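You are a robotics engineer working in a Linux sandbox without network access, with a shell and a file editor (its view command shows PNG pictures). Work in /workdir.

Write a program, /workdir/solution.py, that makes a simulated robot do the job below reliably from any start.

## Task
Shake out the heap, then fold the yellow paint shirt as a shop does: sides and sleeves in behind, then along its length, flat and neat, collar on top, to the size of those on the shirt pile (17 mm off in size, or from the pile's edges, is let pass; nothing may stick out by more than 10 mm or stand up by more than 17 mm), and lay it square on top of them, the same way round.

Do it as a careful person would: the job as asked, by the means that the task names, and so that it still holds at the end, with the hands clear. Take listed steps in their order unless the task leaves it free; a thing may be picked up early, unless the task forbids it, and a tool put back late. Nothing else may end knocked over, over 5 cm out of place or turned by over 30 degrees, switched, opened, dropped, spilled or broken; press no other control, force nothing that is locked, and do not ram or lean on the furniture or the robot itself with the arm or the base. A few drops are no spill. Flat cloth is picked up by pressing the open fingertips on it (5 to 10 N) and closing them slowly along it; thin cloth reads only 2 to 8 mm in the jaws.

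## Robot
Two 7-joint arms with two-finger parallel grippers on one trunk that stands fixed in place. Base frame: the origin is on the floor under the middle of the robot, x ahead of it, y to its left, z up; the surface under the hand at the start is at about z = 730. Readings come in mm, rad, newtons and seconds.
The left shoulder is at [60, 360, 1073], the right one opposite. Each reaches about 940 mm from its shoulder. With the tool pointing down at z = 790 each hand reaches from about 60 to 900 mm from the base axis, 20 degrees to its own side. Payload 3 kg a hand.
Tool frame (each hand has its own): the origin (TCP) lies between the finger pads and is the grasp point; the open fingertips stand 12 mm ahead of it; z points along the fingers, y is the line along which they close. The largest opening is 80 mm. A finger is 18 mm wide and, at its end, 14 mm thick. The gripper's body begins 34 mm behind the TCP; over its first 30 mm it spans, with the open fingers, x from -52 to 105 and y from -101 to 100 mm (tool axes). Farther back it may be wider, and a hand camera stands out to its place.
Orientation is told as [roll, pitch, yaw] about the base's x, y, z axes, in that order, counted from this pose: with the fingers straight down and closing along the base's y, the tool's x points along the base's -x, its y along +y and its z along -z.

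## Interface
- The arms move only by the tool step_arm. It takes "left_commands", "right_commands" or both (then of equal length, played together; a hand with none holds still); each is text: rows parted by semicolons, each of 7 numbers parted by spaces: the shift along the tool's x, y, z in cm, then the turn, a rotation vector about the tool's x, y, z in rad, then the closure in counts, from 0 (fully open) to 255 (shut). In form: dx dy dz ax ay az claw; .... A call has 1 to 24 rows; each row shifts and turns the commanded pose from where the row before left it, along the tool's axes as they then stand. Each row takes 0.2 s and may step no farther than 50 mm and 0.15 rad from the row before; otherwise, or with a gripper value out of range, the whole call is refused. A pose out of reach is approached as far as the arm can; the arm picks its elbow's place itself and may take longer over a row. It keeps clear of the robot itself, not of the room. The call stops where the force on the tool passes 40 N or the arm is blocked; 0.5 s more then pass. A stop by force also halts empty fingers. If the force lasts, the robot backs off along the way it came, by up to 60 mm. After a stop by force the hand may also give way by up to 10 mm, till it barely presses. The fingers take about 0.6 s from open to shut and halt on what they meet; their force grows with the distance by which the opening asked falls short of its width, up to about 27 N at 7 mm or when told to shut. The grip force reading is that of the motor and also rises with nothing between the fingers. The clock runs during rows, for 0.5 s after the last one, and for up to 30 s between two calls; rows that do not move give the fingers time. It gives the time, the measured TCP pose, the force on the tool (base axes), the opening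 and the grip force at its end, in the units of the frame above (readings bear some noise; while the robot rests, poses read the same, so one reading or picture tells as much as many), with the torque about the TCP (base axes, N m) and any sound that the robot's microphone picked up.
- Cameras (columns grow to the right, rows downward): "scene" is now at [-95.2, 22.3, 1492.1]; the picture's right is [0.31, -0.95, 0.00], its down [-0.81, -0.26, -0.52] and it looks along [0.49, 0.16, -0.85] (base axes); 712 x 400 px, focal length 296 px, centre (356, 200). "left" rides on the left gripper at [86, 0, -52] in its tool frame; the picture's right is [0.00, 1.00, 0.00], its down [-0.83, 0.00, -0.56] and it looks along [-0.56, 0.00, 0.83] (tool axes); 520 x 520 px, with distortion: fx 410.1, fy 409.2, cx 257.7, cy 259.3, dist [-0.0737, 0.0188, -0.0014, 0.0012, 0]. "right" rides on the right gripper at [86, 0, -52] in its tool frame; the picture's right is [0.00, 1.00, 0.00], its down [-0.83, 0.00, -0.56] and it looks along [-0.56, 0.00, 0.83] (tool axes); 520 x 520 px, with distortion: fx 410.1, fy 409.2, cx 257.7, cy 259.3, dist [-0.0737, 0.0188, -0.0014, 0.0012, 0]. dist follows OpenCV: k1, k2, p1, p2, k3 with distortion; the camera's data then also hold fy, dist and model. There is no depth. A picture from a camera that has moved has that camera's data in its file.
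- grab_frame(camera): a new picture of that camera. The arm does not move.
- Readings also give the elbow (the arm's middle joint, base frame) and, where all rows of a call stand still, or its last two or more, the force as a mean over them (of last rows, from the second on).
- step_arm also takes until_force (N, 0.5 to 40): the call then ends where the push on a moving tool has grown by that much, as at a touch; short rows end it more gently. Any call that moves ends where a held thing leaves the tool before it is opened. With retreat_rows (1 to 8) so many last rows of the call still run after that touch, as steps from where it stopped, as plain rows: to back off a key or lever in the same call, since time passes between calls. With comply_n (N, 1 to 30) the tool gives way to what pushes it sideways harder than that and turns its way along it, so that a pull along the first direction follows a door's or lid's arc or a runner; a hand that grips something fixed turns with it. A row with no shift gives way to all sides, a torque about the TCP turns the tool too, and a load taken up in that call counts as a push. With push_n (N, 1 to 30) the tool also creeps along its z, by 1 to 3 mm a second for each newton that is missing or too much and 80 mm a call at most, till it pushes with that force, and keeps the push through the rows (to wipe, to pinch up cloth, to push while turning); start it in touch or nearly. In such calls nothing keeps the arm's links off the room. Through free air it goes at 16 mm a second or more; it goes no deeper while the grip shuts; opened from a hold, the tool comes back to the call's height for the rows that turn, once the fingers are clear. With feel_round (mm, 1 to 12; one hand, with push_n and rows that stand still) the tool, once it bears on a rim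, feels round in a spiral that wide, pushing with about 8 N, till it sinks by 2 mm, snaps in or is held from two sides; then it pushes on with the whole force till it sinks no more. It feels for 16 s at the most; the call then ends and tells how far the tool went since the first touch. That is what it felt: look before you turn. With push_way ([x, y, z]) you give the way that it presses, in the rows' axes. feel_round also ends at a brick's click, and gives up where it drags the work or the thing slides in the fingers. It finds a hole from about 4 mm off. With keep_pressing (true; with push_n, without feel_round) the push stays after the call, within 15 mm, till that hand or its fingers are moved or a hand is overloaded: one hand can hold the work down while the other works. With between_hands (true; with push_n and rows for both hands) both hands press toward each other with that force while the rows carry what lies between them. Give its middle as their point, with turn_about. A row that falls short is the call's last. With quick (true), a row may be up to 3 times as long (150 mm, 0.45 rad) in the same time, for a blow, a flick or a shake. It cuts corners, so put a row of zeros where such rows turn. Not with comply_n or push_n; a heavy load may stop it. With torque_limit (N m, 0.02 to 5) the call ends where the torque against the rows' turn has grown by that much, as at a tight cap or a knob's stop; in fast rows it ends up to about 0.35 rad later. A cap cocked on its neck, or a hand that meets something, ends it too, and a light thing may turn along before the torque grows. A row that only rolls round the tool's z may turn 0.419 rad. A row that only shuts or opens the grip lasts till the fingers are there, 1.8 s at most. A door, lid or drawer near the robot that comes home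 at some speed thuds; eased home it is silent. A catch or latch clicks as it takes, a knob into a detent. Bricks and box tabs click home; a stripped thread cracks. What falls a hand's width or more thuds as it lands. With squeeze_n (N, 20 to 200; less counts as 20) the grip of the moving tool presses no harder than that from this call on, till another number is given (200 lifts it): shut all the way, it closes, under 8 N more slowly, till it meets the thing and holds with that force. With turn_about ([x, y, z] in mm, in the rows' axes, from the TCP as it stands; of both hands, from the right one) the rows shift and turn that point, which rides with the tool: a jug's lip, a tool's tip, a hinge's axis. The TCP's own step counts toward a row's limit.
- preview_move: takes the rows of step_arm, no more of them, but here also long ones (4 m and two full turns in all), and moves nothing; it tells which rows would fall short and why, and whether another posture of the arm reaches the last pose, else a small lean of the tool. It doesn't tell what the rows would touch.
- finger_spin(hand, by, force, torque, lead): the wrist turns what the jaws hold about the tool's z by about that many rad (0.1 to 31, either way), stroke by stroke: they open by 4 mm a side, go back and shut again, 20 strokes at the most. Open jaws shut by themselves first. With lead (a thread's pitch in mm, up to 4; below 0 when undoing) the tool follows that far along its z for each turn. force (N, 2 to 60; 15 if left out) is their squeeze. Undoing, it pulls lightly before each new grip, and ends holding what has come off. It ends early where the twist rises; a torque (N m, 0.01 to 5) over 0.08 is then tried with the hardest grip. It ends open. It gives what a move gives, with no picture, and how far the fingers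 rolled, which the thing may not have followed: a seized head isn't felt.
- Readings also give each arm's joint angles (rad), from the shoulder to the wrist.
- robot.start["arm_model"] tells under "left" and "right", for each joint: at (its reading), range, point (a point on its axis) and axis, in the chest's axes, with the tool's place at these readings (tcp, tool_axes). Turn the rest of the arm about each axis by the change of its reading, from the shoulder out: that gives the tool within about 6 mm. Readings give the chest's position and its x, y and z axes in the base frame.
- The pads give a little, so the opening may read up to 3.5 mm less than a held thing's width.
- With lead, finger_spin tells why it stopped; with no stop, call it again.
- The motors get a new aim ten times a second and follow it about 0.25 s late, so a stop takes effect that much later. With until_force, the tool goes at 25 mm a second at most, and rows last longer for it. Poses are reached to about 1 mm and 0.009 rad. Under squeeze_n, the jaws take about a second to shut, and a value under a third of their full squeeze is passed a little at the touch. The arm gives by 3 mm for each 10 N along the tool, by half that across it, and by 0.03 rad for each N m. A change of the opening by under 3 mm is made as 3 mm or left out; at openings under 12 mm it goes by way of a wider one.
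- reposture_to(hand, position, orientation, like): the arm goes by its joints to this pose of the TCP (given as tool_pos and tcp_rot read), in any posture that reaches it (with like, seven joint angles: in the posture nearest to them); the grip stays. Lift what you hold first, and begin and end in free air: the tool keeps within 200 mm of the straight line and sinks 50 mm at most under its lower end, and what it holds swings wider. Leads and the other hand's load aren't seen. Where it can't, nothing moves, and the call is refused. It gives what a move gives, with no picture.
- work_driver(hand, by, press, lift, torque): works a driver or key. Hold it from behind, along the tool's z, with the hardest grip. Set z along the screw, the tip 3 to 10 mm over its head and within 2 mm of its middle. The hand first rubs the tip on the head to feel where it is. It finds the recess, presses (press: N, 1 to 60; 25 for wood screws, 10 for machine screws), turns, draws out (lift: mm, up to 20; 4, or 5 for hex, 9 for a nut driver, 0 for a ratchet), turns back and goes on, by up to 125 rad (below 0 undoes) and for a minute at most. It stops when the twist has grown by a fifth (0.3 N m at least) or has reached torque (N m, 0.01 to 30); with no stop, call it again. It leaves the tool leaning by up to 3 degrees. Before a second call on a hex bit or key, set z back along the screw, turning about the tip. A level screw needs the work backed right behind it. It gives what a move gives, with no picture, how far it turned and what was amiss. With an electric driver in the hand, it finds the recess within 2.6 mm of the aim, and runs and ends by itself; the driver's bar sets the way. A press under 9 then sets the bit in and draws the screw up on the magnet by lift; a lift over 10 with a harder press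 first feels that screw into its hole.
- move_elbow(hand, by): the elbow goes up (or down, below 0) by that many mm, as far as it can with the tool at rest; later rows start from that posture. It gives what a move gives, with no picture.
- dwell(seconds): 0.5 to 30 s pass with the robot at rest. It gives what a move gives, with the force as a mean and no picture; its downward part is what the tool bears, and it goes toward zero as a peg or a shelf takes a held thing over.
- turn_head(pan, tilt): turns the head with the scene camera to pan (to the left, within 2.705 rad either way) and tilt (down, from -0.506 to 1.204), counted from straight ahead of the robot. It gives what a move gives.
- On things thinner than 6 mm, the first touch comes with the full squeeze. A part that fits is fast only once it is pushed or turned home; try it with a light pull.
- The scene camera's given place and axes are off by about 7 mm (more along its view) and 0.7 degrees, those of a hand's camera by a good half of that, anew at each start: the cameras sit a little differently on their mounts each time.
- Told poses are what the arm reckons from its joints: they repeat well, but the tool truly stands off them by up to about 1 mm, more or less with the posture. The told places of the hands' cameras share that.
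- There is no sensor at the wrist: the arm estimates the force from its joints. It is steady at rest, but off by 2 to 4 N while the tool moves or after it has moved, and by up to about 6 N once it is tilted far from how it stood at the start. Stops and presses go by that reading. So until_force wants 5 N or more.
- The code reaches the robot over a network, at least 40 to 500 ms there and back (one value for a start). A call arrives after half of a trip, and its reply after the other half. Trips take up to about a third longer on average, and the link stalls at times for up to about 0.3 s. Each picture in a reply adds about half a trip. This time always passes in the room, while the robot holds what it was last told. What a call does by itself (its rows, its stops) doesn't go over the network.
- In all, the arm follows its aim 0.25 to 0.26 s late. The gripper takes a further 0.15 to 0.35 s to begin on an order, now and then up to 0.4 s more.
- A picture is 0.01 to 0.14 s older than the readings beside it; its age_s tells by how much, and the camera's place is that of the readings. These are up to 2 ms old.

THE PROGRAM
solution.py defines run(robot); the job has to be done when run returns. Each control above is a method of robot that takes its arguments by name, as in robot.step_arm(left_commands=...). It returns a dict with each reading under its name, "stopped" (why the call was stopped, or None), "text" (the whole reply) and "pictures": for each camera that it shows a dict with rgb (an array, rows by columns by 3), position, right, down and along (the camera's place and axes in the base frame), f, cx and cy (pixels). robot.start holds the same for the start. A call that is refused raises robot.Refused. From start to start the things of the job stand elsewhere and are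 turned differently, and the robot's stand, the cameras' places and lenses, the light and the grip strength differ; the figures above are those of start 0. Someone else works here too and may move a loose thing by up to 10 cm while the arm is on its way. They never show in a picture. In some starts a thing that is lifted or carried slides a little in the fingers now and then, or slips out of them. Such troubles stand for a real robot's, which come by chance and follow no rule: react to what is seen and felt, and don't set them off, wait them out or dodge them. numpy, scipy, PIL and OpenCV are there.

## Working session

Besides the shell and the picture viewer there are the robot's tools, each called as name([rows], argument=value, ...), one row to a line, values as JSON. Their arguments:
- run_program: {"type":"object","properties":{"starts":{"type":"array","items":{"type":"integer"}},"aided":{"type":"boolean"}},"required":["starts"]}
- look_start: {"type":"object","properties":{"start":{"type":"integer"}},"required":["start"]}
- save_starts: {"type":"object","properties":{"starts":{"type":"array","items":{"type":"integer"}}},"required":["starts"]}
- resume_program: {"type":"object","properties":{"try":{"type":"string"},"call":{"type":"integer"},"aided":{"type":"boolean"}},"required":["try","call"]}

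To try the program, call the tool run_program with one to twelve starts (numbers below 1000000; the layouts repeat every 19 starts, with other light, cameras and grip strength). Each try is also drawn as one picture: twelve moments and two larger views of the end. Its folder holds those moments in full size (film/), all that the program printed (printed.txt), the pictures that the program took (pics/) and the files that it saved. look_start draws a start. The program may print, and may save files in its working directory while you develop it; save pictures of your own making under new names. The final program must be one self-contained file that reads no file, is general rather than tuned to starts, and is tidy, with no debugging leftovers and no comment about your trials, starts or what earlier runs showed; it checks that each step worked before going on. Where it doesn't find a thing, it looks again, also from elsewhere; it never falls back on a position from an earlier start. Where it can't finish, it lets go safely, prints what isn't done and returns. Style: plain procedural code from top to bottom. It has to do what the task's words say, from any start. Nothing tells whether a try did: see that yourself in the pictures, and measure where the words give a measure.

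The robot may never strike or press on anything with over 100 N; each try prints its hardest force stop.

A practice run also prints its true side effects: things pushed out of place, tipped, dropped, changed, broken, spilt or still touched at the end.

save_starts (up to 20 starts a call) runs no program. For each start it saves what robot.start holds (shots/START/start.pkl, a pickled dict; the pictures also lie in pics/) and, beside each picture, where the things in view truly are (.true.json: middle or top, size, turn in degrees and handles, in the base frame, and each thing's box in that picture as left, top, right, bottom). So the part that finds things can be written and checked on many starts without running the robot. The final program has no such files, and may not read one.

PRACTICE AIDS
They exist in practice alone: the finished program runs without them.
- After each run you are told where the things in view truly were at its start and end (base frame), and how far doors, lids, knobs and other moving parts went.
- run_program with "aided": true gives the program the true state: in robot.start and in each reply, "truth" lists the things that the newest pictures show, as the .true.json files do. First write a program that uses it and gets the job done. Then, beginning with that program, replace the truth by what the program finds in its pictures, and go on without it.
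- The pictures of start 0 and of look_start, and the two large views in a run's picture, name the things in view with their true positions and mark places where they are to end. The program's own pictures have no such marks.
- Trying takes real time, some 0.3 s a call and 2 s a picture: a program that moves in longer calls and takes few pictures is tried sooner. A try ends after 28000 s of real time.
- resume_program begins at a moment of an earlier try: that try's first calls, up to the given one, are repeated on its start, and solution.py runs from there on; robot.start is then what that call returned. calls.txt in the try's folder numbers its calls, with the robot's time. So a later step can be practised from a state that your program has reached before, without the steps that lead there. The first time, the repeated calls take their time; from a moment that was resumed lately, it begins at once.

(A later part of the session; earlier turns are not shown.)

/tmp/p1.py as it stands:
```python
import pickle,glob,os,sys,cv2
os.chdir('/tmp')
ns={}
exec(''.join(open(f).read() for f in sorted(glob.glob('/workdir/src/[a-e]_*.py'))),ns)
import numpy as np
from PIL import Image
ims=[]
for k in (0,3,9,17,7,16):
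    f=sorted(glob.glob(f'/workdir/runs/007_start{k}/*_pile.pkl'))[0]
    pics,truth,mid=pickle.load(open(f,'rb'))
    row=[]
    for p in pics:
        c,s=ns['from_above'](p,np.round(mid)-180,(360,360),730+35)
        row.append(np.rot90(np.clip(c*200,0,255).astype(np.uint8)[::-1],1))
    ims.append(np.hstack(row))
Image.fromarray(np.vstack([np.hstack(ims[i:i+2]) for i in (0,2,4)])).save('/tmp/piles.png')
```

```bash
cd /workdir && cat src/c_see.py src/d_look.py
```

```text
# ---------------------------------------------------------------- pictures

def on_plane(picture, pixels, z):
    """Where the rays through these pixels meet the level plane at z."""
    lens = np.array([[picture['f'], 0, picture['cx']], [0, picture.get('fy', picture['f']), picture['cy']], [0, 0, 1]])
    flat = cv2.undistortPoints(np.asarray(pixels, float).reshape(-1, 1, 2), lens,
                               np.array(picture.get('dist', np.zeros(5)), float))[:, 0]
    rays = flat[:, :1] * picture['right'] + flat[:, 1:] * picture['down'] + picture['along']
    return (picture['position'] + rays * ((z - picture['position'][2]) / rays[:, 2:]))[:, :2]


def project(picture, points):
    """Pixels of points; those that the lens can't show get a pixel outside the picture."""
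    local = (points - picture['position']) @ np.column_stack([picture['right'], picture['down'], picture['along']])
    depth = np.maximum(local[..., 2], 1e-3)
    x, y = local[..., 0] / depth, local[..., 1] / depth
    k1, k2, p1, p2, k3 = picture.get('dist', np.zeros(5))
    r2 = x * x + y * y
    radial = 1 + r2 * (k1 + r2 * (k2 + r2 * k3))
    column = (x * radial + 2 * p1 * x * y + p2 * (r2 + 2 * x * x)) * picture['f'] + picture['cx']
    row = (y * radial + p1 * (r2 + 2 * y * y) + 2 * p2 * x * y) * picture.get('fy', picture['f']) + picture['cy']
    return np.where((r2 < 3)[..., None], np.stack([column, row], -1), -9).astype(np.float32)


def balanced(picture):
    """The picture's colours as fractions of the bare table's."""
    rgb = cv2.GaussianBlur(picture['rgb'].astype(np.float32), (0, 0), 0.7)
    sample = rgb[::4, ::4].reshape(-1, 3)
    pale = sample[np.ptp(sample, axis=1) < 0.35 * sample.max(1)]
    if len(pale) < 200:
        pale = sample
    return rgb / np.median(pale[pale[:, 2] >= np.median(pale[:, 2])], axis=0)


def clear_of_fingers(picture):
    """Mask of the pixels that the camera's own fingers don't cover."""
    clear = np.ones(picture['rgb'].shape[:2], np.uint8)
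    if 'opening' in picture:
        half = picture['opening'] / 2
        for side in (1, -1):
            finger = np.array([(x, side * (half + y), z) for x, y, z in (
                (13, -4, 16), (13, 19, 16), (-13, -4, 16), (-13, 19, 16),
                (15, -4, -20), (15, 32, -20), (-15, -4, -20), (-15, 32, -20))])
            pixels = project(picture, picture['tool'][0] + finger @ picture['tool'][1].T)
            cv2.fillConvexPoly(clear, cv2.convexHull(pixels.astype(np.int32)), 0)
    return clear


def from_above(picture, corner, size, z):
    """The plane at z as a map of 1 mm cells (column x, row y, from corner), and which cells were seen."""
    x, y = np.meshgrid(np.linspace(-2, size[0] + 1, size[0] // 4 + 2), np.linspace(-2, size[1] + 1, size[1] // 4 + 2))
    pixels = project(picture, np.dstack([x + corner[0], y + corner[1], np.full_like(x, z)]))
    column, row = np.meshgrid((np.arange(size[0]) + 2) / (x[0, 1] + 2), (np.arange(size[1]) + 2) / (y[1, 0] + 2))
    pixels = cv2.remap(pixels, column.astype(np.float32), row.astype(np.float32), cv2.INTER_LINEAR)
    seen = cv2.remap(clear_of_fingers(picture), pixels, None, cv2.INTER_NEAREST)
    seen = cv2.erode(seen, np.ones((9, 9), np.uint8)) > 0
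    return cv2.remap(balanced(picture), pixels, None, cv2.INTER_LINEAR), seen


def is_yellow(colours):
    red, green, blue = np.moveaxis(colours, -1, 0)
    return (blue < 0.56 * red) & (green > 0.6 * red) & (green < 1.05 * red) & (red > 0.15)


def disc(diameter):
    return cv2.getStructuringElement(cv2.MORPH_ELLIPSE, (diameter, diameter))


def largest_patch(mask, clean=5):
    """The mask's largest patch, filled, and its outline; (zeros, None) if there is none."""
    mask = cv2.morphologyEx(mask.astype(np.uint8), cv2.MORPH_CLOSE, disc(clean))
    mask = cv2.morphologyEx(mask, cv2.MORPH_OPEN, disc(clean))
    outlines = cv2.findContours(mask, cv2.RETR_EXTERNAL, cv2.CHAIN_APPROX_NONE)[0]
    patch = np.zeros_like(mask)
    if not outlines:
        return patch, None
    outline = max(outlines, key=cv2.contourArea)
    cv2.drawContours(patch, [outline], 0, 1, -1)
    return patch, outline[:, 0].astype(float)


def evenly(line, spacing=2.0):
    """A closed line, sampled at even steps."""
    line = np.vstack([line, line[:1]])
    run = np.concatenate([[0], np.cumsum(distance(line[1:], line[:-1]))])
    steps = np.arange(0, run[-1], spacing)
    return np.column_stack([np.interp(steps, run, line[:, 0]), np.interp(steps, run, line[:, 1])])


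def map_cloth(pictures, middle, z, size=(760, 840)):
    """The yellow cloth's footprint: what all of the pictures agree on. None if there is no such cloth."""
    corner = np.round(np.subtract(middle, np.divide(size, 2)))
    maps = [from_above(picture, corner, size, z) for picture in pictures]
    seen = np.any([shown for _, shown in maps], axis=0)
    yellow = seen & np.all([is_yellow(colours) | ~shown for colours, shown in maps], axis=0)
    patch, outline = largest_patch(yellow)
    if patch.sum() < 5000:
        return None
    blots = cv2.morphologyEx(cv2.erode(patch, disc(13)) & ~yellow, cv2.MORPH_OPEN, disc(5))
    cut_off = np.sum((cv2.dilate(patch, disc(7)) > 0) & ~seen)
    outline = evenly(cv2.approxPolyDP(outline.astype(np.float32), 1.0, True)[:, 0] + corner)
    return SimpleNamespace(corner=corner, maps=maps, seen=seen, patch=patch, outline=outline, whole=cut_off < 60,
                           area=int(patch.sum()), blots=int(blots.sum()),
                           middle=np.argwhere(patch).mean(0)[::-1] + corner)


# ---------------------------------------------------------------- reading the shirt

def outline_corners(outline):
    """Indices of the outline's outward corners."""
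    before, after = outline - np.roll(outline, 16, 0), np.roll(outline, -16, 0) - outline
    bend = np.arctan2(before[:, 0] * after[:, 1] - before[:, 1] * after[:, 0], (before * after).sum(1))
    bend *= np.sign(bend.sum())
    nearby = np.max([np.roll(bend, k) for k in range(-15, 16)], axis=0)
    return np.flatnonzero((bend > 0.7) & (bend == nearby))


def stitch_depth(cloth, edge, inward):
    """How clearly a dark line runs along inside this stretch of the outline, as a hem's stitching does."""
    points = (edge[:, None] + np.arange(3, 27)[:, None] * inward - cloth.corner).astype(np.float32)
    best = 0.0
    for colours, shown in cloth.maps:
        valid = cv2.remap(shown.astype(np.uint8), points, None, cv2.INTER_NEAREST).all(1)
        shade = np.log(cv2.remap(colours[..., 0], points, None, cv2.INTER_LINEAR)[valid] + 0.01)
        dips = np.minimum(shade[:, :-8], shade[:, 8:]) - shade[:, 4:-4]
        pieces = [dips[k:k + 15].mean(0).max() for k in range(0, len(dips) - 14, 15)]
        if len(pieces) >= 3:
            best = max(best, np.median(pieces))
    return best


def straight_edges(cloth):
    """Stretches of the outline that could be the hem, the likeliest first."""
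    outline, edges = cloth.outline, []
    corners = outline_corners(outline)
    for first in corners:
        for last in corners:
            edge = np.roll(outline, -first, 0)[:(last - first) % len(outline) + 1]
            length = distance(edge[0], edge[-1])
            if not 1.4 * HEM_CORNER[1] < length < 2.2 * HEM_CORNER[1] or 2 * len(edge) > 1.25 * length:
                continue
            along, middle = unit(edge[-1] - edge[0]), (edge[0] + edge[-1]) / 2
            inward = left_of(along) * np.sign(left_of(along) @ (cloth.middle - middle))
            bulge = np.abs((edge - middle) @ inward).max()
            sides = unit(outline[first - 30] - edge[0]), unit(outline[(last + 30) % len(outline)] - edge[-1])
            skew = sum(np.arccos(np.clip(side @ inward, -1, 1)) for side in sides)
            stitch = stitch_depth(cloth, edge[8:-8], inward)
            score = min(stitch, 0.06) / 0.03 - bulge / 25 - skew - abs(length - 2 * HEM_CORNER[1]) / 60
            edges.append(SimpleNamespace(ends=edge[[0, -1]], middle=middle, inward=inward, stitch=stitch, score=score))
    return sorted(edges, key=lambda edge: -edge.score)


def to_table(shirt, along, across):
    """The point that lies so far from the shirt's hem and so far to the left of its middle line."""
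    return shirt.hem + np.multiply.outer(along, shirt.axis) + np.multiply.outer(across, left_of(shirt.axis))


def to_shirt(shirt, points):
    return (points - shirt.hem) @ np.column_stack([shirt.axis, left_of(shirt.axis)])


def fit_body(cloth, edge):
    """Lays the body's pattern on the outline, starting from this edge as the hem."""
    stretches = ((0, 0), HEM_CORNER), (HEM_CORNER, np.subtract(ARMPIT, (35, 0))), (SHOULDER_SEAM, COLLAR_TIP)
    half = np.vstack([np.linspace(a, b, int(distance(a, b) / 10)) for a, b in stretches])
    pattern = np.vstack([half, half * [1, -1]])
    tree = cKDTree(cloth.outline)

    def placed(x):
        return SimpleNamespace(hem=x[:2], axis=np.array([np.cos(x[2] / 300), np.sin(x[2] / 300)]))

    def misses(x):
        return tree.query(to_table(placed(x), *pattern.T))[0]

    first = [*edge.middle, 300 * np.arctan2(edge.inward[1], edge.inward[0])]
    fit = least_squares(misses, first, loss='soft_l1', f_scale=4, diff_step=None, x_scale=10, max_nfev=40)
    shirt = placed(fit.x)
    shirt.miss, shirt.worst = np.mean(fit.fun), np.percentile(fit.fun, 95)
    return shirt


# ---------------------------------------------------------------- looking

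def remounted(picture, offset):
    """The picture with its camera shifted and turned on its mount (turns in 1/500 rad)."""
    axes = np.column_stack([picture['right'], picture['down'], picture['along']])
    right, down, along = (axes @ turn(offset[3:] / 500)).T
    return {**picture, 'position': picture['position'] + axes @ offset[:3], 'right': right, 'down': down, 'along': along}


def picture_from(camera, reply=None):
    picture = (reply or call('grab_frame', camera=camera))['pictures'][camera]
    if camera in HANDS:
        picture = {**picture, 'tool': pose(camera), 'opening': now.reading[camera + '_width']}
    return remounted(picture, now.mount.get(camera, np.zeros(6)))


def paint_spots(picture):
    """Pixels of the small dark spots on the bare table."""
    rgb = picture['rgb']
    ground = cv2.medianBlur(rgb, 31).astype(np.float32) + 4
    dark = (1 - (cv2.GaussianBlur(rgb.astype(np.float32), (0, 0), 1.0) + 4) / ground).max(2)
    grey = ground.mean(2)
    bare = (grey > 0.55 * np.percentile(grey, 70)) & (np.ptp(ground, axis=2) < 0.3 * grey)
    bare = cv2.erode(bare.astype(np.uint8), np.ones((25, 25), np.uint8), borderValue=0)
    count, labels, boxes, middles = cv2.connectedComponentsWithStats((dark > 0.13).astype(np.uint8))
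    spots = []
    for label in range(1, count):
        x, y, wide, high, area = boxes[label]
        if 4 <= area <= 300 and max(wide, high) < 2.5 * min(wide, high) and bare[int(middles[label, 1]), int(middles[label, 0])]:
            weight = np.where(labels[y:y + high, x:x + wide] == label, dark[y:y + high, x:x + wide] - 0.1, 0)
            spots.append([x + np.average(np.arange(wide), weights=weight.sum(0)),
                          y + np.average(np.arange(high), weights=weight.sum(1))])
    return np.array(spots)


def calibrate():
    """Finds how the hand cameras sit on their mounts, from the table's spots seen in several poses."""
    shots = [(hand, picture_from(hand, now.robot.start)) for hand in HANDS]
    for height, span, heading, lean in ((320, 420, 2.97, 0.0), (190, 400, 1.57, 0.1), (270, 330, 0.57, 0.2)):
        cameras = {hand: np.array([np.cos(heading), side * np.sin(heading)]) for hand, side in SIDE.items()}
        move({hand: (at_height((620, side * span / 2 - 50), height), facing(cameras[hand], lean * cameras[hand]))
              for hand, side in SIDE.items()})
        shots += [(hand, picture_from(hand)) for hand in HANDS]
    shots = [(HANDS.index(hand), picture, paint_spots(picture)) for hand, picture in shots]
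    shots = [shot for shot in shots if len(shot[2])]

    def spots_on_table(x):
        return [on_plane(remounted(picture, x[6 * k:6 * k + 6]), spots, TABLE + x[12]) for k, picture, spots in shots]

    def misses(x):
        spots = spots_on_table(x)
        return np.concatenate([(spots[i][a] - spots[j][b]).ravel() for i, j, a, b in pairs] + [x[:12] / 4, x[12:]])

    offsets = np.zeros(13)
    for gate in (18, 8, 3):
        found, pairs = spots_on_table(offsets), []
        for i in range(len(found)):
            for j in range(i):
                gaps = distance(found[i][:, None], found[j])
                a, b = np.arange(len(gaps)), gaps.argmin(1)
                same = (gaps[a, b] < gate) & (gaps.argmin(0)[b] == a)
                pairs.append((i, j, a[same], b[same]))
        offsets = least_squares(misses, offsets, loss='soft_l1', f_scale=gate / 6).x
    now.mount = {'left': offsets[:6], 'right': offsets[6:12]}


def hands_up(x=560.0, y=0.0):
    """Raises both hands over the work lane, with the elbows drawn in."""
    move({hand: (place + [0, y, 0], rotation, 0) for hand, (place, rotation) in abreast(x, 420, 400, inward=-0.25).items()})
    for hand in HANDS:
        if abs(now.reading[hand + '_joint angles'][0] - LOOK_POSTURE[hand][0]) > POSTURE_PLAY[hand]:
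            set_posture(hand, LOOK_POSTURE[hand])


def look():
    """The shirt's footprint, seen from above with both hand cameras."""
    others = [(430, 0), (620, 0), (480, -170), (480, 60), (620, -170)]
    x, y = 560, 0
    for _ in range(7):
        hands_up(x, y)
        cloth = map_cloth([picture_from(hand) for hand in HANDS], (x, now.lane + y), TABLE + PLY)
        if cloth and cloth.whole:
            return cloth
        if cloth and distance(cloth.middle, (x, now.lane + y)) > 40:
            x, y = np.clip(cloth.middle - [0, now.lane], (400, -200), (620, 60))
        elif others:
            x, y = others.pop(0)
    raise Setback('the yellow shirt is not in sight')


def survey(cloth):
    """Finds the table's front edge, and a work lane midway between the things on either side."""
    shade = np.max([np.where(shown, colours.min(2), 0) for colours, shown in cloth.maps], axis=0)
    dark = cloth.seen & (shade < 0.6) & (cv2.dilate(cloth.patch, disc(61)) == 0)
    off_table = np.flatnonzero(dark.sum(0) > 0.6 * cloth.seen.sum(0) + 10)
    off_table = off_table[off_table + cloth.corner[0] < cloth.middle[0]]
    edge = off_table.max() if len(off_table) else 0
    now.front = cloth.corner[0] + edge
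    things = cv2.morphologyEx(dark[:, edge + 25:].astype(np.uint8), cv2.MORPH_OPEN, disc(11))
    ys = np.flatnonzero(things.sum(1) > 15) + cloth.corner[1]
    left, right = ys[ys > 100].min(initial=340), ys[ys < -200].max(initial=-420)
    now.lane = float(np.clip((left + right) / 2, -60, 10))


def spot_pile():
    """Roughly where the pile is: a shirt-sized coloured patch, not yellow, amid bare table."""
    corner, size = np.array([200, -900]), (1000, 1500)
    for pan, tilt in ((-0.3, 0.85), (-0.7, 0.8), (0.1, 0.75), (-0.3, 1.05)):
        call('turn_head', pan=pan, tilt=tilt)
        colours, seen = from_above(picture_from('scene'), corner, size, TABLE + 35)
        vivid = seen & (np.ptp(colours, axis=2) > 0.35 * colours.max(2)) & (colours.max(2) > 0.15) & ~is_yellow(colours)
        vivid = cv2.morphologyEx(vivid.astype(np.uint8), cv2.MORPH_OPEN, disc(15))
        count, labels, boxes, middles = cv2.connectedComponentsWithStats(vivid)
        for label in sorted(range(1, count), key=lambda label: -boxes[label, 4]):
            if 20000 < boxes[label, 4] < 90000:
                patch = (labels == label).astype(np.uint8)
                rim = cv2.dilate(patch, np.ones((101, 101))) > cv2.dilate(patch, np.ones((61, 61)))
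                if np.mean(colours[rim].min(1) > 0.55) > 0.7:
                    return middles[label] + corner
    raise Setback('the shirt pile is not in sight')


def pile_pictures(middle):
    """Two pictures of this place from above, with the right hand's camera."""
    forward = np.clip((distance(middle, SHOULDER['right']) - 560) / 500, 0, 0.45)
    pictures = []
    for outward in (0.35, 0.8):
        rotation = facing((0, -1), (forward, -outward))
        camera = at_height(middle + [0, 45], 40) - 400 * rotation @ CAMERA_LOOKS
        move({'right': (camera - rotation @ CAMERA_AT, rotation, 0)})
        pictures.append(picture_from('right'))
    return pictures


def top_height(pictures, middle):
    """The height over the table at which the two pictures of this place agree best."""
    def agreement(height):
        details = []
        for picture in pictures:
            shade = np.log(from_above(picture, middle - 70, (140, 140), TABLE + height)[0] + 0.05)
            details.append(unit((shade - cv2.GaussianBlur(shade, (0, 0), 6)).ravel()))
        return details[0] @ details[1]

    rough = max(np.arange(10, 110, 5), key=agreement)
    return float(max(np.arange(rough - 4, rough + 5), key=agreement))


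def box_round(outline, way):
    """The least rectangle round an outline; its axis is the side that points most nearly this way."""
    middle, sizes, degrees = cv2.minAreaRect(outline.astype(np.float32))
    side = np.array([np.cos(np.radians(degrees)), np.sin(np.radians(degrees))])
    choices = [(side, *sizes), (-side, *sizes), (left_of(side), *sizes[::-1]), (-left_of(side), *sizes[::-1])]
    axis, length, width = max(choices, key=lambda choice: choice[0] @ way if way is not None else choice[1])
    return SimpleNamespace(middle=np.array(middle), axis=axis, length=length, width=width)


def read_pile(pictures, rough):
    """The top shirt's rectangle, with its axis toward the collar, and its height."""
    height = top_height(pictures, rough)
    corner = np.round(rough) - 220
    maps = [from_above(picture, corner, (440, 440), TABLE + height - 6) for picture in pictures]
    top = np.any([seen for _, seen in maps], axis=0)
    for colours, seen in maps:
        tint = colours / (colours.sum(2, keepdims=True) + 0.02)
        own = np.median(tint[170:270, 170:270], axis=(0, 1))
        top &= (distance(tint, own) < 0.5 * distance(own, 1 / 3)) | ~seen
    patch, outline = largest_patch(top, 7)
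    if outline is None or not 20000 < patch.sum() < 80000:
        return None
    pile = box_round(outline + corner, None)
    pile.height = height
    # The collar's seams show as dark lines in the plain cloth.
    plain = cv2.erode(patch & top, disc(15)) > 0
    seams = np.mean([cv2.morphologyEx(cv2.GaussianBlur(np.log(colours.sum(2) + 0.05), (0, 0), 1), cv2.MORPH_BLACKHAT, disc(9))
                     for colours, _ in maps], axis=0)[plain]
    along = (np.argwhere(plain)[:, ::-1] + corner - pile.middle) @ pile.axis
    ahead, behind = (np.mean(seams[way * along > 0.2 * pile.length] ** 2) for way in (1, -1))
    if behind > ahead:
        pile.axis = -pile.axis
    return pile if patch.sum() > 0.84 * pile.length * pile.width else None


def measure_pile():
    for _ in range(3):
        rough = spot_pile()
        pile = read_pile(pile_pictures(rough), rough)
        if pile:
            return pile
        hands_up()
    raise Setback('the shirt pile could not be measured')
```

```bash
cd /workdir && cat src/e_job.py
```

```text
# ---------------------------------------------------------------- handling cloth

def check_hold(hands):
    if any(now.reading[hand + '_width'] < 1.0 for hand in hands):
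        raise Setback('the fingers hold no cloth')


def check_unmoved(cloth, hand, point):
    """Compares the cloth round this point, seen from the hand above it, with the last look."""
    corner = np.round(point) - 50
    colours, seen = from_above(picture_from(hand), corner, (100, 100), TABLE + PLY)
    before = cv2.getRectSubPix(cloth.patch * 255, (100, 100), tuple(corner - cloth.corner + 49.5)) > 127
    if seen.sum() > 2000 and np.mean((is_yellow(colours) != before)[seen]) > 0.25:
        raise Setback('the shirt has been moved')


def pinch(cloth, grips, opening, unsure=0.0, via=()):
    """Presses the open fingertips on the cloth and closes them; grips is {hand: (point, rotation, thickness)}."""
    def level(hand, height):
        point, rotation, _ = grips[hand]
        tips = FINGERTIP * -rotation[2, 2] + 9 * abs(rotation[2, 0])
        return at_height(point, tips + height), rotation, opening

    move(*via, {hand: level(hand, 110) for hand in grips})
    for hand in grips:
        check_unmoved(cloth, hand, grips[hand][0])
    unloaded = {hand: now.reading[hand + '_force'][2] for hand in grips}
    firm = {hand: grips[hand][2] - PRESS * GIVE for hand in grips}
    heights = {hand: firm[hand] + unsure for hand in grips}
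    move({hand: level(hand, heights[hand] + 22) for hand in grips},
         {'step': 12, **{hand: level(hand, heights[hand]) for hand in grips}})
    for _ in range(4):
        wanted = dict(heights)
        for hand in grips:
            push = now.reading[hand + '_force'][2] - unloaded[hand]
            if push > PRESS + 5:
                wanted[hand] += (push - PRESS) * GIVE
            elif push < PRESS - 4:
                wanted[hand] = max(heights[hand] - (7 if heights[hand] > firm[hand] + 5 else 1.5), -2.5)
        if wanted == heights:
            break
        heights = wanted
        move({hand: level(hand, heights[hand]) for hand in grips})
    set_opening(grips, 0)
    check_hold(grips)


def let_go(hands, way, sweep, opening=34):
    """Opens the fingers, strokes the pinched end flat along this way and lifts off."""
    check_hold(hands)
    set_opening(hands, opening)
    ahead = np.array([*(way * sweep), 0])
    move(shifted(hands, ahead, step=15), shifted(hands, ahead + [0, 0, 70]))


def turn_over(ends, height):
    """Carries what the hands hold over an arc to {hand: (point, rotation)}, ending with the tips at height[hand]."""
    starts = {hand: now.aim[hand] for hand in ends}
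    longest = max(distance(starts[hand][0][:2], ends[hand][0]) for hand in ends)
    paths = {hand: [] for hand in ends}
    for angle in np.linspace(0, np.pi, max(8, int(longest / 24)) + 1)[1:]:
        part = (1 - np.cos(angle)) / 2
        for hand, (point, rotation) in ends.items():
            start, goal = starts[hand][0], at_height(point, FINGERTIP + height[hand])
            rise = ARCH * distance(start[:2], point) / 2 * np.sin(angle)
            swing = Rotation.from_matrix(rotation @ starts[hand][1].T).as_rotvec()
            paths[hand].append((start + (goal - start) * part + [0, 0, rise], turn(swing * part) @ starts[hand][1], 0))
    play(paths)


# ---------------------------------------------------------------- shaking out

def share_out(points):
    """Gives each hand one of two points: the one on its side, or the far one to the arm that is nearer."""
    a, b = points
    far_side = np.clip((a[1] + b[1]) / 400, -0.5, 0.5)
    return dict(zip(HANDS, (a, b) if (a - b) @ [far_side, 1] > 0 else (b, a)))


def tip_grips(cloth):
    """Grips on the two tips of the cloth that lie farthest apart."""
    outline = cloth.outline[::2]
    gaps = distance(outline[:, None], outline)
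    tips = share_out(outline[list(np.unravel_index(gaps.argmax(), gaps.shape))])
    cells = np.argwhere(cloth.patch)[::5, ::-1] + cloth.corner
    grips = {}
    for hand, side in SIDE.items():
        outward = unit(tips[hand] - cells[distance(cells, tips[hand]) < 45].mean(0))
        camera = unit(outward + side * unit(tips['left'] - tips['right']))
        point = tips[hand] - 34 * outward
        grips[hand] = point, facing(camera, reach_lean(hand, point, left_of(camera))), PLY
    return grips


def edge_grips(cloth, ends, inward, bite):
    """Grips across an edge of the cloth, near its two ends."""
    ends = share_out(ends)
    grips = {}
    for hand, side in SIDE.items():
        camera = side * unit(ends['left'] - ends['right'])
        point = ends[hand] - 18 * camera
        near = cloth.outline[(np.abs((cloth.outline - point) @ camera) < 5) & (distance(cloth.outline, point) < 50)]
        if len(near):
            point = point + inward * np.min((near - point) @ inward)
        point = point + inward * (bite - WIDE / 2)
        grips[hand] = point, facing(camera, reach_lean(hand, point, left_of(camera))), PLY
    return grips


def shake_and_lay(known_span):
    """Lifts what both hands hold, draws it taut, shakes it and lays it out away from the robot."""
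    span = distance(now.aim['left'][0], now.aim['right'][0])
    move(shifted(HANDS, [0, 0, 80]), abreast(400, 470, span - 10))
    check_hold(HANDS)
    if known_span:
        move(abreast(400, 470, max(span - 10, known_span - 30)))
    move({'step': 10, **abreast(400, 470, 470)}, until_force=6)
    check_hold(HANDS)
    span = distance(pose('left')[0], pose('right')[0]) - SLACK
    move(abreast(400, 470, span))
    play({hand: [(now.aim[hand][0] + stroke, now.aim[hand][1], 0) for stroke in SHAKE] for hand in HANDS}, quick=True)
    end = max(745, now.front + 410)
    move(abreast(end - 470, 440, span), {'step': 35, **abreast(end - 45, 45, span, 0.3)},
         {'step': 22, **abreast(end, 22, span, 0.2)})
    let_go(HANDS, np.array([1.0, 0]), 35, WIDE)


def spread_out():
    """Shakes and lays the shirt until it lies flat on its front; gives the last look and the shirt's place."""
    for _ in range(ROUNDS):
        cloth = look()
        edges = straight_edges(cloth)
        hem = edges[0] if edges and edges[0].score > -1.0 else None
        shirt = fit_body(cloth, hem) if hem else None
        flat = shirt and shirt.miss < FLAT[0] and shirt.worst < FLAT[1] and abs(shirt.axis[0]) > 0.95
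        face_up = cloth.blots > 300
        if flat and not face_up:
            return cloth, shirt
        if shirt and shirt.miss < 10 and shirt.axis[0] * (-1 if face_up else 1) > 0.7:
            ends = to_table(shirt, np.full(2, SHOULDER_SEAM[0]), np.array([1, -1]) * (SHOULDER_SEAM[1] + 15))
            pinch(cloth, edge_grips(cloth, ends, -shirt.axis, BITE), WIDE)
        elif hem:
            pinch(cloth, edge_grips(cloth, hem.ends, hem.inward, BITE), WIDE, unsure=0 if hem.stitch > 0.05 else 6)
        else:
            pinch(cloth, tip_grips(cloth), 50, unsure=6)
        shake_and_lay(0)
    raise Setback('the shirt does not lie flat')


# ---------------------------------------------------------------- folding

def reach_across(cloth, shirt, along, side):
    """How far the cloth reaches to this side of the shirt's middle line, so far from the hem."""
    points = to_shirt(shirt, cloth.outline)
    near = side * points[np.abs(points[:, 0] - along) < 9, 1]
    if not np.any(near > 0):
        raise Setback('the shirt has shifted')
    return np.median(near[near > near.max() - 15])


def fold_side(cloth, shirt, side, creases, below):
    """Folds one side and its sleeve over the back; creases tells the fold's distance from the middle line at STATIONS."""
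    outward = side * left_of(shirt.axis)
    near_side, far_side = HANDS if outward[1] < 0 else HANDS[::-1]
    hands = (near_side, far_side) if shirt.axis[0] > 0 else (far_side, near_side)
    grips, ends, heights, apart = {}, {}, {}, {}
    away = shirt.axis * np.sign(shirt.axis[0])
    for hand, along, crease, sleeve in zip(hands, STATIONS, creases, (0, 1)):
        held = reach_across(cloth, shirt, along, side) - SIDE_BITE
        start = to_table(shirt, along, side * (held + SIDE_OPENING / 2))
        end = to_table(shirt, along, side * (2 * crease - held + SIDE_OPENING / 2 + SIDE_LOSS))
        lean = max((reach_lean(hand, point, outward) for point in (start, end)), key=np.linalg.norm)
        rotation = facing(away, DUCK * away if hand == near_side else lean)
        grips[hand], ends[hand] = (start, rotation, PLY * (1 + 0.5 * sleeve)), (end, rotation)
        heights[hand] = 2 * PLY + CLEAR + sleeve * (PLY + below)
        apart[hand] = at_height((start[0], now.lane + 100 * SIDE[hand]), 200), rotation
    pinch(cloth, grips, SIDE_OPENING, via=[apart])
    turn_over(ends, heights)
    let_go(hands, -outward, SIDE_SWEEP)
    move(apart)


def fold_sides(cloth, shirt, width):
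    """Folds both sides in; gives the last look and the strip's rectangle."""
    fold_side(cloth, shirt, 1, [width / 2] * 2, 0)
    cloth = look()
    folded = [reach_across(cloth, shirt, along, 1) for along in STATIONS]
    body = [folded[0] + reach_across(cloth, shirt, STATIONS[0], -1)]
    if abs(body[0] - HEM_CORNER[1] - width / 2) > SIDE_MISS or abs(folded[0] - folded[1]) > 2 * SIDE_MISS:
        raise Setback('the first side did not fold in straight')
    fold_side(cloth, shirt, -1, [width - reach for reach in folded], 2 * PLY)
    cloth = look()
    strip = box_round(cloth.outline, shirt.axis)
    if abs(strip.width - width) > SIDE_MISS:
        raise Setback('the sides did not fold in to the width of the pile')
    return cloth, strip


def fold_length(cloth, strip, length):
    """Folds the hem up over the back; gives the last look and the packet's rectangle."""
    collar = strip.middle + strip.axis * strip.length / 2
    across = left_of(strip.axis) * np.sign(left_of(strip.axis)[1])
    grips, ends = {}, {}
    for hand, side in SIDE.items():
        line = collar + side * 68 * across
        near = cloth.outline[np.abs((cloth.outline - line) @ across) < 8]
        held = np.max((line - near) @ strip.axis) - HEM_BITE
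        rotation = facing(side * across, -side * HEM_LEAN * across)
        grips[hand] = line - (held + HEM_OPENING / 2) * strip.axis, rotation, 2 * PLY
        ends[hand] = line - (2 * length - held + HEM_OPENING / 2 + HEM_LOSS) * strip.axis, rotation
    wide = {hand: (at_height(grips[hand][0] + side * 50 * across, 200), grips[hand][1]) for hand, side in SIDE.items()}
    pinch(cloth, grips, HEM_OPENING, via=[wide])
    turn_over(ends, dict.fromkeys(HANDS, 7 * PLY + CLEAR))
    let_go(HANDS, strip.axis, HEM_SWEEP)
    cloth = look()
    return cloth, box_round(cloth.outline, strip.axis)


# ---------------------------------------------------------------- stacking

def lay_on(pile, packet, camera_side):
    """Lays the hanging packet on the pile, collar end first."""
    camera = camera_side * left_of(pile.axis)
    hang = packet.length - END_BITE
    end = pile.middle - pile.axis * (packet.length / 2 - END_BITE + END_LOSS)
    start = end + pile.axis * (1.1 * hang + OVER)
    end_lean = np.clip((distance(end, SHOULDER['right']) - 430) / 400, 0, END_LEAN)
    lean = np.clip((distance(start, SHOULDER['right']) - 600) / 320, end_lean, 0.95)
    top = pile.height + FINGERTIP
    leaning = facing(camera, lean * pile.axis)
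    before = start - pile.axis * max(0, distance(start, SHOULDER['right']) - 650)
    move({'step': 35, 'right': (at_height(before, top + hang + 50), leaning)},
         {'step': 25, 'right': (at_height(start, top + hang + 35),)})
    check_hold(['right'])
    move({'step': 20, 'right': (at_height(start, top + hang + 10),)},
         {'step': 20, 'right': (at_height(end + 25 * pile.axis, top + 25), facing(camera, end_lean * pile.axis))},
         {'step': 12, 'right': (at_height(end, top + END_CLEAR),)})
    let_go(['right'], -pile.axis, END_SWEEP, 40)


def stack(cloth, packet, pile):
    """Takes the packet by its fold, so that it hangs, and lays it front up on the pile."""
    across = left_of(packet.axis)
    camera_side = 1 if across[1] < 0 else -1
    point = packet.middle - packet.axis * (packet.length / 2 - END_BITE + END_OPENING / 2)
    move({'left': (at_height((450, 250), 350), facing((0, 1)))})
    pinch(cloth, {'right': (point, facing(camera_side * across), 2 * PLY)}, END_OPENING, unsure=3)
    hang = packet.length - END_BITE
    move({'step': 20, 'right': (at_height(point + 0.25 * hang * packet.axis, 0.6 * hang),)},
         {'step': 25, 'right': (at_height(point + 0.6 * hang * packet.axis, hang + pile.height + 60),)})
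    check_hold(['right'])
    lay_on(pile, packet, -camera_side)


def run(robot):
    now.robot, now.reading, now.mount, now.lane = robot, robot.start, {}, -40.0
    now.aim = {hand: pose(hand) for hand in HANDS}
    now.opening = dict.fromkeys(HANDS, 80)
    calibrate()
    survey(look())
    pile = measure_pile()
    cloth, shirt = spread_out()
    cloth, strip = fold_sides(cloth, shirt, pile.width + 3)
    cloth, packet = fold_length(cloth, strip, pile.length + 3)
    stack(cloth, packet, pile)
    pile_pictures(pile.middle)
```

```bash
cd /workdir && cat dev/logtail.py dev/guard.py dev/snaps.py dev/mkres.py dev/x1.py dev/p1.py dev/v8.py; ls runs; ls runs/008_start30 | head -50
```

```text
# ================================================================ development only
import time, pickle, traceback
T0 = time.time(); COUNT = [0, 0]
np.set_printoptions(precision=1, suppress=True, linewidth=220)
IDS = {608839: 0, 407568: 1, 534032: 2, 601611: 3, 640289: 4, 409057: 5, 490482: 6, 527770: 7, 612360: 8, 589675: 9, 581996: 10, 478564: 11, 581303: 12, 508332: 13, 583512: 14, 549209: 15, 620863: 16, 516627: 17, 650941: 18}
def layout(robot):
    key = robot.start['left_tool_pos'][0]+robot.start['right_tool_pos'][0]*1000
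    return IDS[min(IDS, key=lambda k: abs(k-key))]
def dbg(*a):
    with open('log.txt', 'a') as f: print(*a, file=f)
def brief(o):
    if isinstance(o, SimpleNamespace): return {k: (np.round(np.asarray(v, float), 3 if k in ('axis', 'stitch', 'inward') else 1).tolist()) for k, v in vars(o).items() if np.isscalar(v) or (isinstance(v, np.ndarray) and v.size < 5)}
    if isinstance(o, (tuple, list)): return [brief(v) for v in o]
    return o
_call = call
def call(control, **a):
    r = _call(control, **a); COUNT[0] += 1; R = now.reading
    who = [f.name for f in traceback.extract_stack()[-9:-1] if f.name not in ('move', 'play', 'wrapped', 'run', 'call', '<module>', '<listcomp>')]
    dbg(f"[{COUNT[0]}] t={R['time_s']} real={time.time()-T0:.0f} {control} {a.get('camera', '')} {'>'.join(who[-3:])}")
    if control != 'grab_frame':
        for h in HANDS:
            if control != 'step_arm' or h+'_commands' in a:
                dbg('    ', h[0], R[h+'_tool_pos'], 'aim', now.aim[h][0], 'F', R[h+'_force'], 'w', R[h+'_width'], 'q', np.round(R[h+'_joint angles'], 1), 'ey', R[h+'_elbow'][1])
    for l in r['text'].split('\n'):
        if not l.startswith(('taken', 'stops so', 'left_', 'right_', 'chest', 'head', 'time_s', 'left joints', 'right joints')) and 'so far: 0 N' not in l: dbg('     !', l[:300])
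    for th in r.get('truth', []):
        if 'yellow' in th['name']: dbg('     T', *[f'{k}={np.array(v).astype(int).tolist() if k != "lies_open" else v}' for k, v in th.items() if k in ('top_z', 'own_corners', 'lies_open', 'neck')])
    return r
def keep(name, pics, *rest):
    COUNT[1] += 1
    pickle.dump((pics, now.reading.get('truth'), *rest), open(f'{COUNT[1]:02d}_{name}.pkl', 'wb')); dbg('KEEP', COUNT[1], name)
def traced(name):
    f = globals()[name]
    def wrapped(*a, **k):
        r = f(*a, **k)
        if name == 'map_cloth': keep('look', a[0], a[1], a[2])
        if name == 'pile_pictures': keep('pile', r, a[0]); dbg('TRUTH', now.reading.get('truth')); return r
        dbg('RES', name, brief(r[:2]) if name == 'straight_edges' else brief(r)); return r
    globals()[name] = wrapped
for _n in ('map_cloth', 'pile_pictures', 'straight_edges', 'fit_body', 'box_round', 'read_pile', 'spot_pile', 'reach_across'): traced(_n)

_run = run
def run(robot):
    try: _run(robot)
    except Exception as e:
        dbg('CRASH', traceback.format_exc()); print('CRASH', repr(e)[:150])
def snap(tag, hands):
    for h in hands:
        p = picture_from(h); cv2.imwrite(f's{COUNT[0]:03d}_{tag}_{h}.jpg', p['rgb'][..., ::-1])
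_pinch, _let_go = pinch, let_go
def pinch(cloth, grips, *a, **k):
    _pinch(cloth, grips, *a, **k); snap('pinch', grips)
def let_go(hands, *a, **k):
    snap('held', hands); _let_go(hands, *a, **k); snap('free', hands)
"""prints dev code that restores the calibration and pile of earlier tries; keyed by the joint readings at resume"""
import sys,pickle,glob,numpy as np
ns={}
exec(''.join(open(f).read() for f in sorted(glob.glob('/workdir/src/[a-e]_*.py'))),ns)
out={}
for d in sys.argv[1:]:
    pics,truth,mid,z=pickle.load(open(f'/workdir/runs/{d}/01_look.pkl','rb')); cams={}
    for h,p in zip(('left','right'),pics):
        t,R=p['tool']; cams[h]=[np.round(R.T@(p['position']-t),2).tolist()]+[np.round(R.T@p[k],5).tolist() for k in ('right','down','along')]
    ns['survey'](ns['map_cloth'](pics,mid,z))
    pp=pickle.load(open(sorted(glob.glob(f'/workdir/runs/{d}/*_pile.pkl'))[0],'rb')); pile=ns['read_pile'](pp[0],pp[2])
    tray=[t for t in pp[1] if 'purple' in t['name']][0]
    out[d]=dict(cams=cams,front=float(ns['now'].front),lane=ns['now'].lane,pile={k:np.asarray(v).tolist() for k,v in vars(pile).items()})
print('SAVED =',out)
print('''
def picture_from(camera, reply=None):
    picture = (reply or call('grab_frame', camera=camera))['pictures'][camera]
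    if camera not in HANDS: return picture
    t, R = pose(camera); c = np.array(now.cams[camera]) @ R.T
    return {**picture, 'tool': (t, R), 'opening': now.reading[camera + '_width'], 'position': t + c[0], 'right': c[1], 'down': c[2], 'along': c[3]}
def resumed(robot, name):
    s = SAVED[name]; now.robot, now.reading, now.cams, now.lane, now.front = robot, robot.start, s['cams'], s['lane'], s['front']
    now.aim = {hand: pose(hand) for hand in HANDS}
    now.opening = {h: (0 if robot.start[h + '_width'] < 9 else robot.start[h + '_width']) for h in HANDS}
    dbg('RESUMED', name, robot.start['time_s'], time.ctime())
    return SimpleNamespace(**{k: np.array(v) if isinstance(v, list) else v for k, v in s['pile'].items()})
def state(tag):
    for th in now.reading.get('truth', []):
        if 'yellow' in th['name']: dbg('STATE', tag, *[f'{k}={np.array(v).astype(int).tolist() if k != "lies_open" else v}' for k, v in th.items() if k in ('top_z', 'centre', 'own_corners', 'lies_open', 'neck')])
def graze(tag, hand, target, way, far=230, height=95):
    """a low view of target, looking along way"""
    way = np.array(way, float); R = facing(-way, 0.55 * way)
    cam = at_height(np.array(target) - far * way, height + 45)
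    move({hand: (at_height(now.aim[hand][0], max(150, now.aim[hand][0][2] - TABLE)),)}, {hand: (cam - R @ CAMERA_AT + [0, 0, 60], R, 80)}, {hand: (cam - R @ CAMERA_AT,)})
    snap(tag, [hand]); move(shifted([hand], np.array([0, 0, 100])))
''')
def tips(point, height, R, opening=0):
    return at_height(point, height + FINGERTIP * -R[2, 2] + 9 * abs(R[2, 0])), R, opening
def both(y, x, height, opening=0, cy=0, step=45):
    return {'step': step, **{h: tips((x, cy + s * y), height, facing((0, s), (0, -s * 0.2 if y < 100 else 0)), opening) for h, s in SIDE.items()}}
def run(robot):
    if robot.start['time_s'] < 40:
        dbg('CHEAP', time.ctime()); return
    resumed(robot, '008_start30')
    graze('g0', 'right', (770, -60), (0, 1), height=50); state('begin'); hands_up()
    move(both(135, 770, 60, cy=20), both(135, 770, 0, cy=20, step=15)); state('pressed'); snap('pat', HANDS)
    move(both(135, 770, 80, cy=20)); state('after pat'); snap('patted', HANDS)
    move(both(72, 765, 50, cy=20), both(72, 765, 1.5, cy=20, step=15)); state('down')
    move(both(99, 765, 1.5, cy=20, step=10), both(190, 765, 1.5, cy=20, step=12)); state('stroked')
    move(both(190, 765, 80, cy=20)); look(); state('hem stroke')
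    graze('g1', 'right', (770, -60), (0, 1), height=50); hands_up()
    move(both(110, 465, 60, cy=10), both(110, 465, 2.5, cy=10, step=15)); state('down')
    move(both(270, 500, 2.5, cy=10, step=12)); state('stroked')
    move(both(270, 500, 80, cy=10)); look(); state('sleeve stroke')
    dbg('END', time.ctime())
def piletruth(tag):
    r = call('grab_frame', camera='right'); r2 = call('grab_frame', camera='scene')
    T = {t['name']: t for t in r.get('truth', []) + r2.get('truth', []) if 'folded' in t['name']}
    dbg('PILE', tag, [(n[7:11], t['centre'], t['yaw'], t['tilt']) for n, t in sorted(T.items())], 'F', now.reading['right_force'], now.reading['right_tool_pos'])
def run(robot):
    k = layout(robot); dbg('LAYOUT', k)
    now.robot, now.reading, now.mount, now.lane = robot, robot.start, {}, -40.0
    now.aim = {hand: pose(hand) for hand in HANDS}
    now.opening = dict.fromkeys(HANDS, 80)
    hands_up(); pile = measure_pile(); piletruth('start')
    left = left_of(pile.axis)
    if k in (0, 4, 10):
        R = facing(pile.axis) if k != 10 else facing(-left)
        move({'right': (at_height(pile.middle, 120), R, 80)})
        f0 = now.reading['right_force'][2]
        move({'step': 10, 'right': (at_height(pile.middle, 30), R, 80)}, until_force={0: 10, 4: 20, 10: 6}[k]); piletruth('touch')
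        for i in range(3):
            move(shifted(['right'], np.array([0, 50, 0]), step=12)); piletruth('drag')
        move(shifted(['right'], np.array([0, 0, 80]))); piletruth('off')
    else:
        way = {6: left, 14: -left, 18: left}[k]
        R = facing(-way if way[1] > 0 else way, 0.5 * way) if k != 18 else facing(pile.axis, 0 * way)
        if k == 6: R = facing(way, 0.5 * way)
        p = pile.middle - way * (140 if k != 18 else 125)
        move({'right': (at_height(p, 150), R, 80 if k != 18 else 0)}, {'step': 20, 'right': (at_height(p, 20),)}); piletruth('beside')
        for i in range(3):
            move(shifted(['right'], np.array([*(way * (50 if k != 14 else 25)), 0]), step=10), until_force=15); piletruth('push')
        move(shifted(['right'], np.array([*(way * -30), 0])), shifted(['right'], np.array([*(way * -30), 120]))); piletruth('off')
SIDE_MISS, FLAT, ROUNDS = 999, (8, 24), 5
VAR = {2: dict(SIDE_SWEEP=0, HEM_SWEEP=0, END_SWEEP=0), 4: dict(ARCH=0.6), 5: dict(SIDE_OPENING=50, SIDE_BITE=36, HEM_OPENING=54, HEM_BITE=40),
       6: dict(STATIONS=(24, 350)), 7: dict(STATIONS=(45, 300)), 9: dict(CLEAR=-1), 10: dict(CLEAR=9), 11: dict(SIDE_SWEEP=20, HEM_SWEEP=20, END_SWEEP=20),
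       12: dict(END_BITE=46, END_OPENING=70)}
_job = run
def run(robot):
    k = layout(robot); dbg('LAYOUT', k, VAR.get(k)); globals().update(VAR.get(k, {}))
    _job(robot)
002_start4
003_start1
003_start3
003_start4
003_start7
004_start1
004_start3
004_start4
004_start7
005_start0
005_start1
005_start10
005_start15
005_start16
005_start2
005_start3
005_start4
005_start5
005_start6
005_start8
005_start9
006_start0
006_start1
006_start11
006_start12
006_start15
006_start16
006_start17
006_start3
006_start5
006_start7
006_start8
006_start9
007_start0
007_start1
007_start11
007_start12
007_start15
007_start16
007_start17
007_start3
007_start5
007_start7
007_start8
007_start9
008_start19
008_start20
008_start21
008_start23
008_start24
008_start25
008_start26
008_start28
008_start29
008_start30
008_start31
008_start34
009_start0
009_start10
009_start14
009_start18
009_start4
009_start6
010_start30
011_start18
01_look.pkl
02_pile.pkl
03_look.pkl
04_look.pkl
05_look.pkl
06_look.pkl
07_look.pkl
08_look.pkl
09_pile.pkl
calls.txt
film
film.png
log.txt
pics
printed.txt
s029_pinch_left.jpg
s030_pinch_right.jpg
s036_held_left.jpg
s037_held_right.jpg
s040_free_left.jpg
s041_free_right.jpg
s051_pinch_left.jpg
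s052_pinch_right.jpg
s058_held_left.jpg
s059_held_right.jpg
s062_free_left.jpg
s063_free_right.jpg
s073_pinch_right.jpg
s074_pinch_left.jpg
s076_held_right.jpg
s077_held_left.jpg
s080_free_right.jpg
s081_free_left.jpg
s092_pinch_left.jpg
s093_pinch_right.jpg
s095_held_left.jpg
s096_held_right.jpg
s099_free_left.jpg
s100_free_right.jpg
s110_pinch_left.jpg
s111_pinch_right.jpg
s113_held_left.jpg
s114_held_right.jpg
s117_free_left.jpg
s118_free_right.jpg
s130_pinch_right.jpg
s134_held_right.jpg
s137_free_right.jpg
solution.py
```

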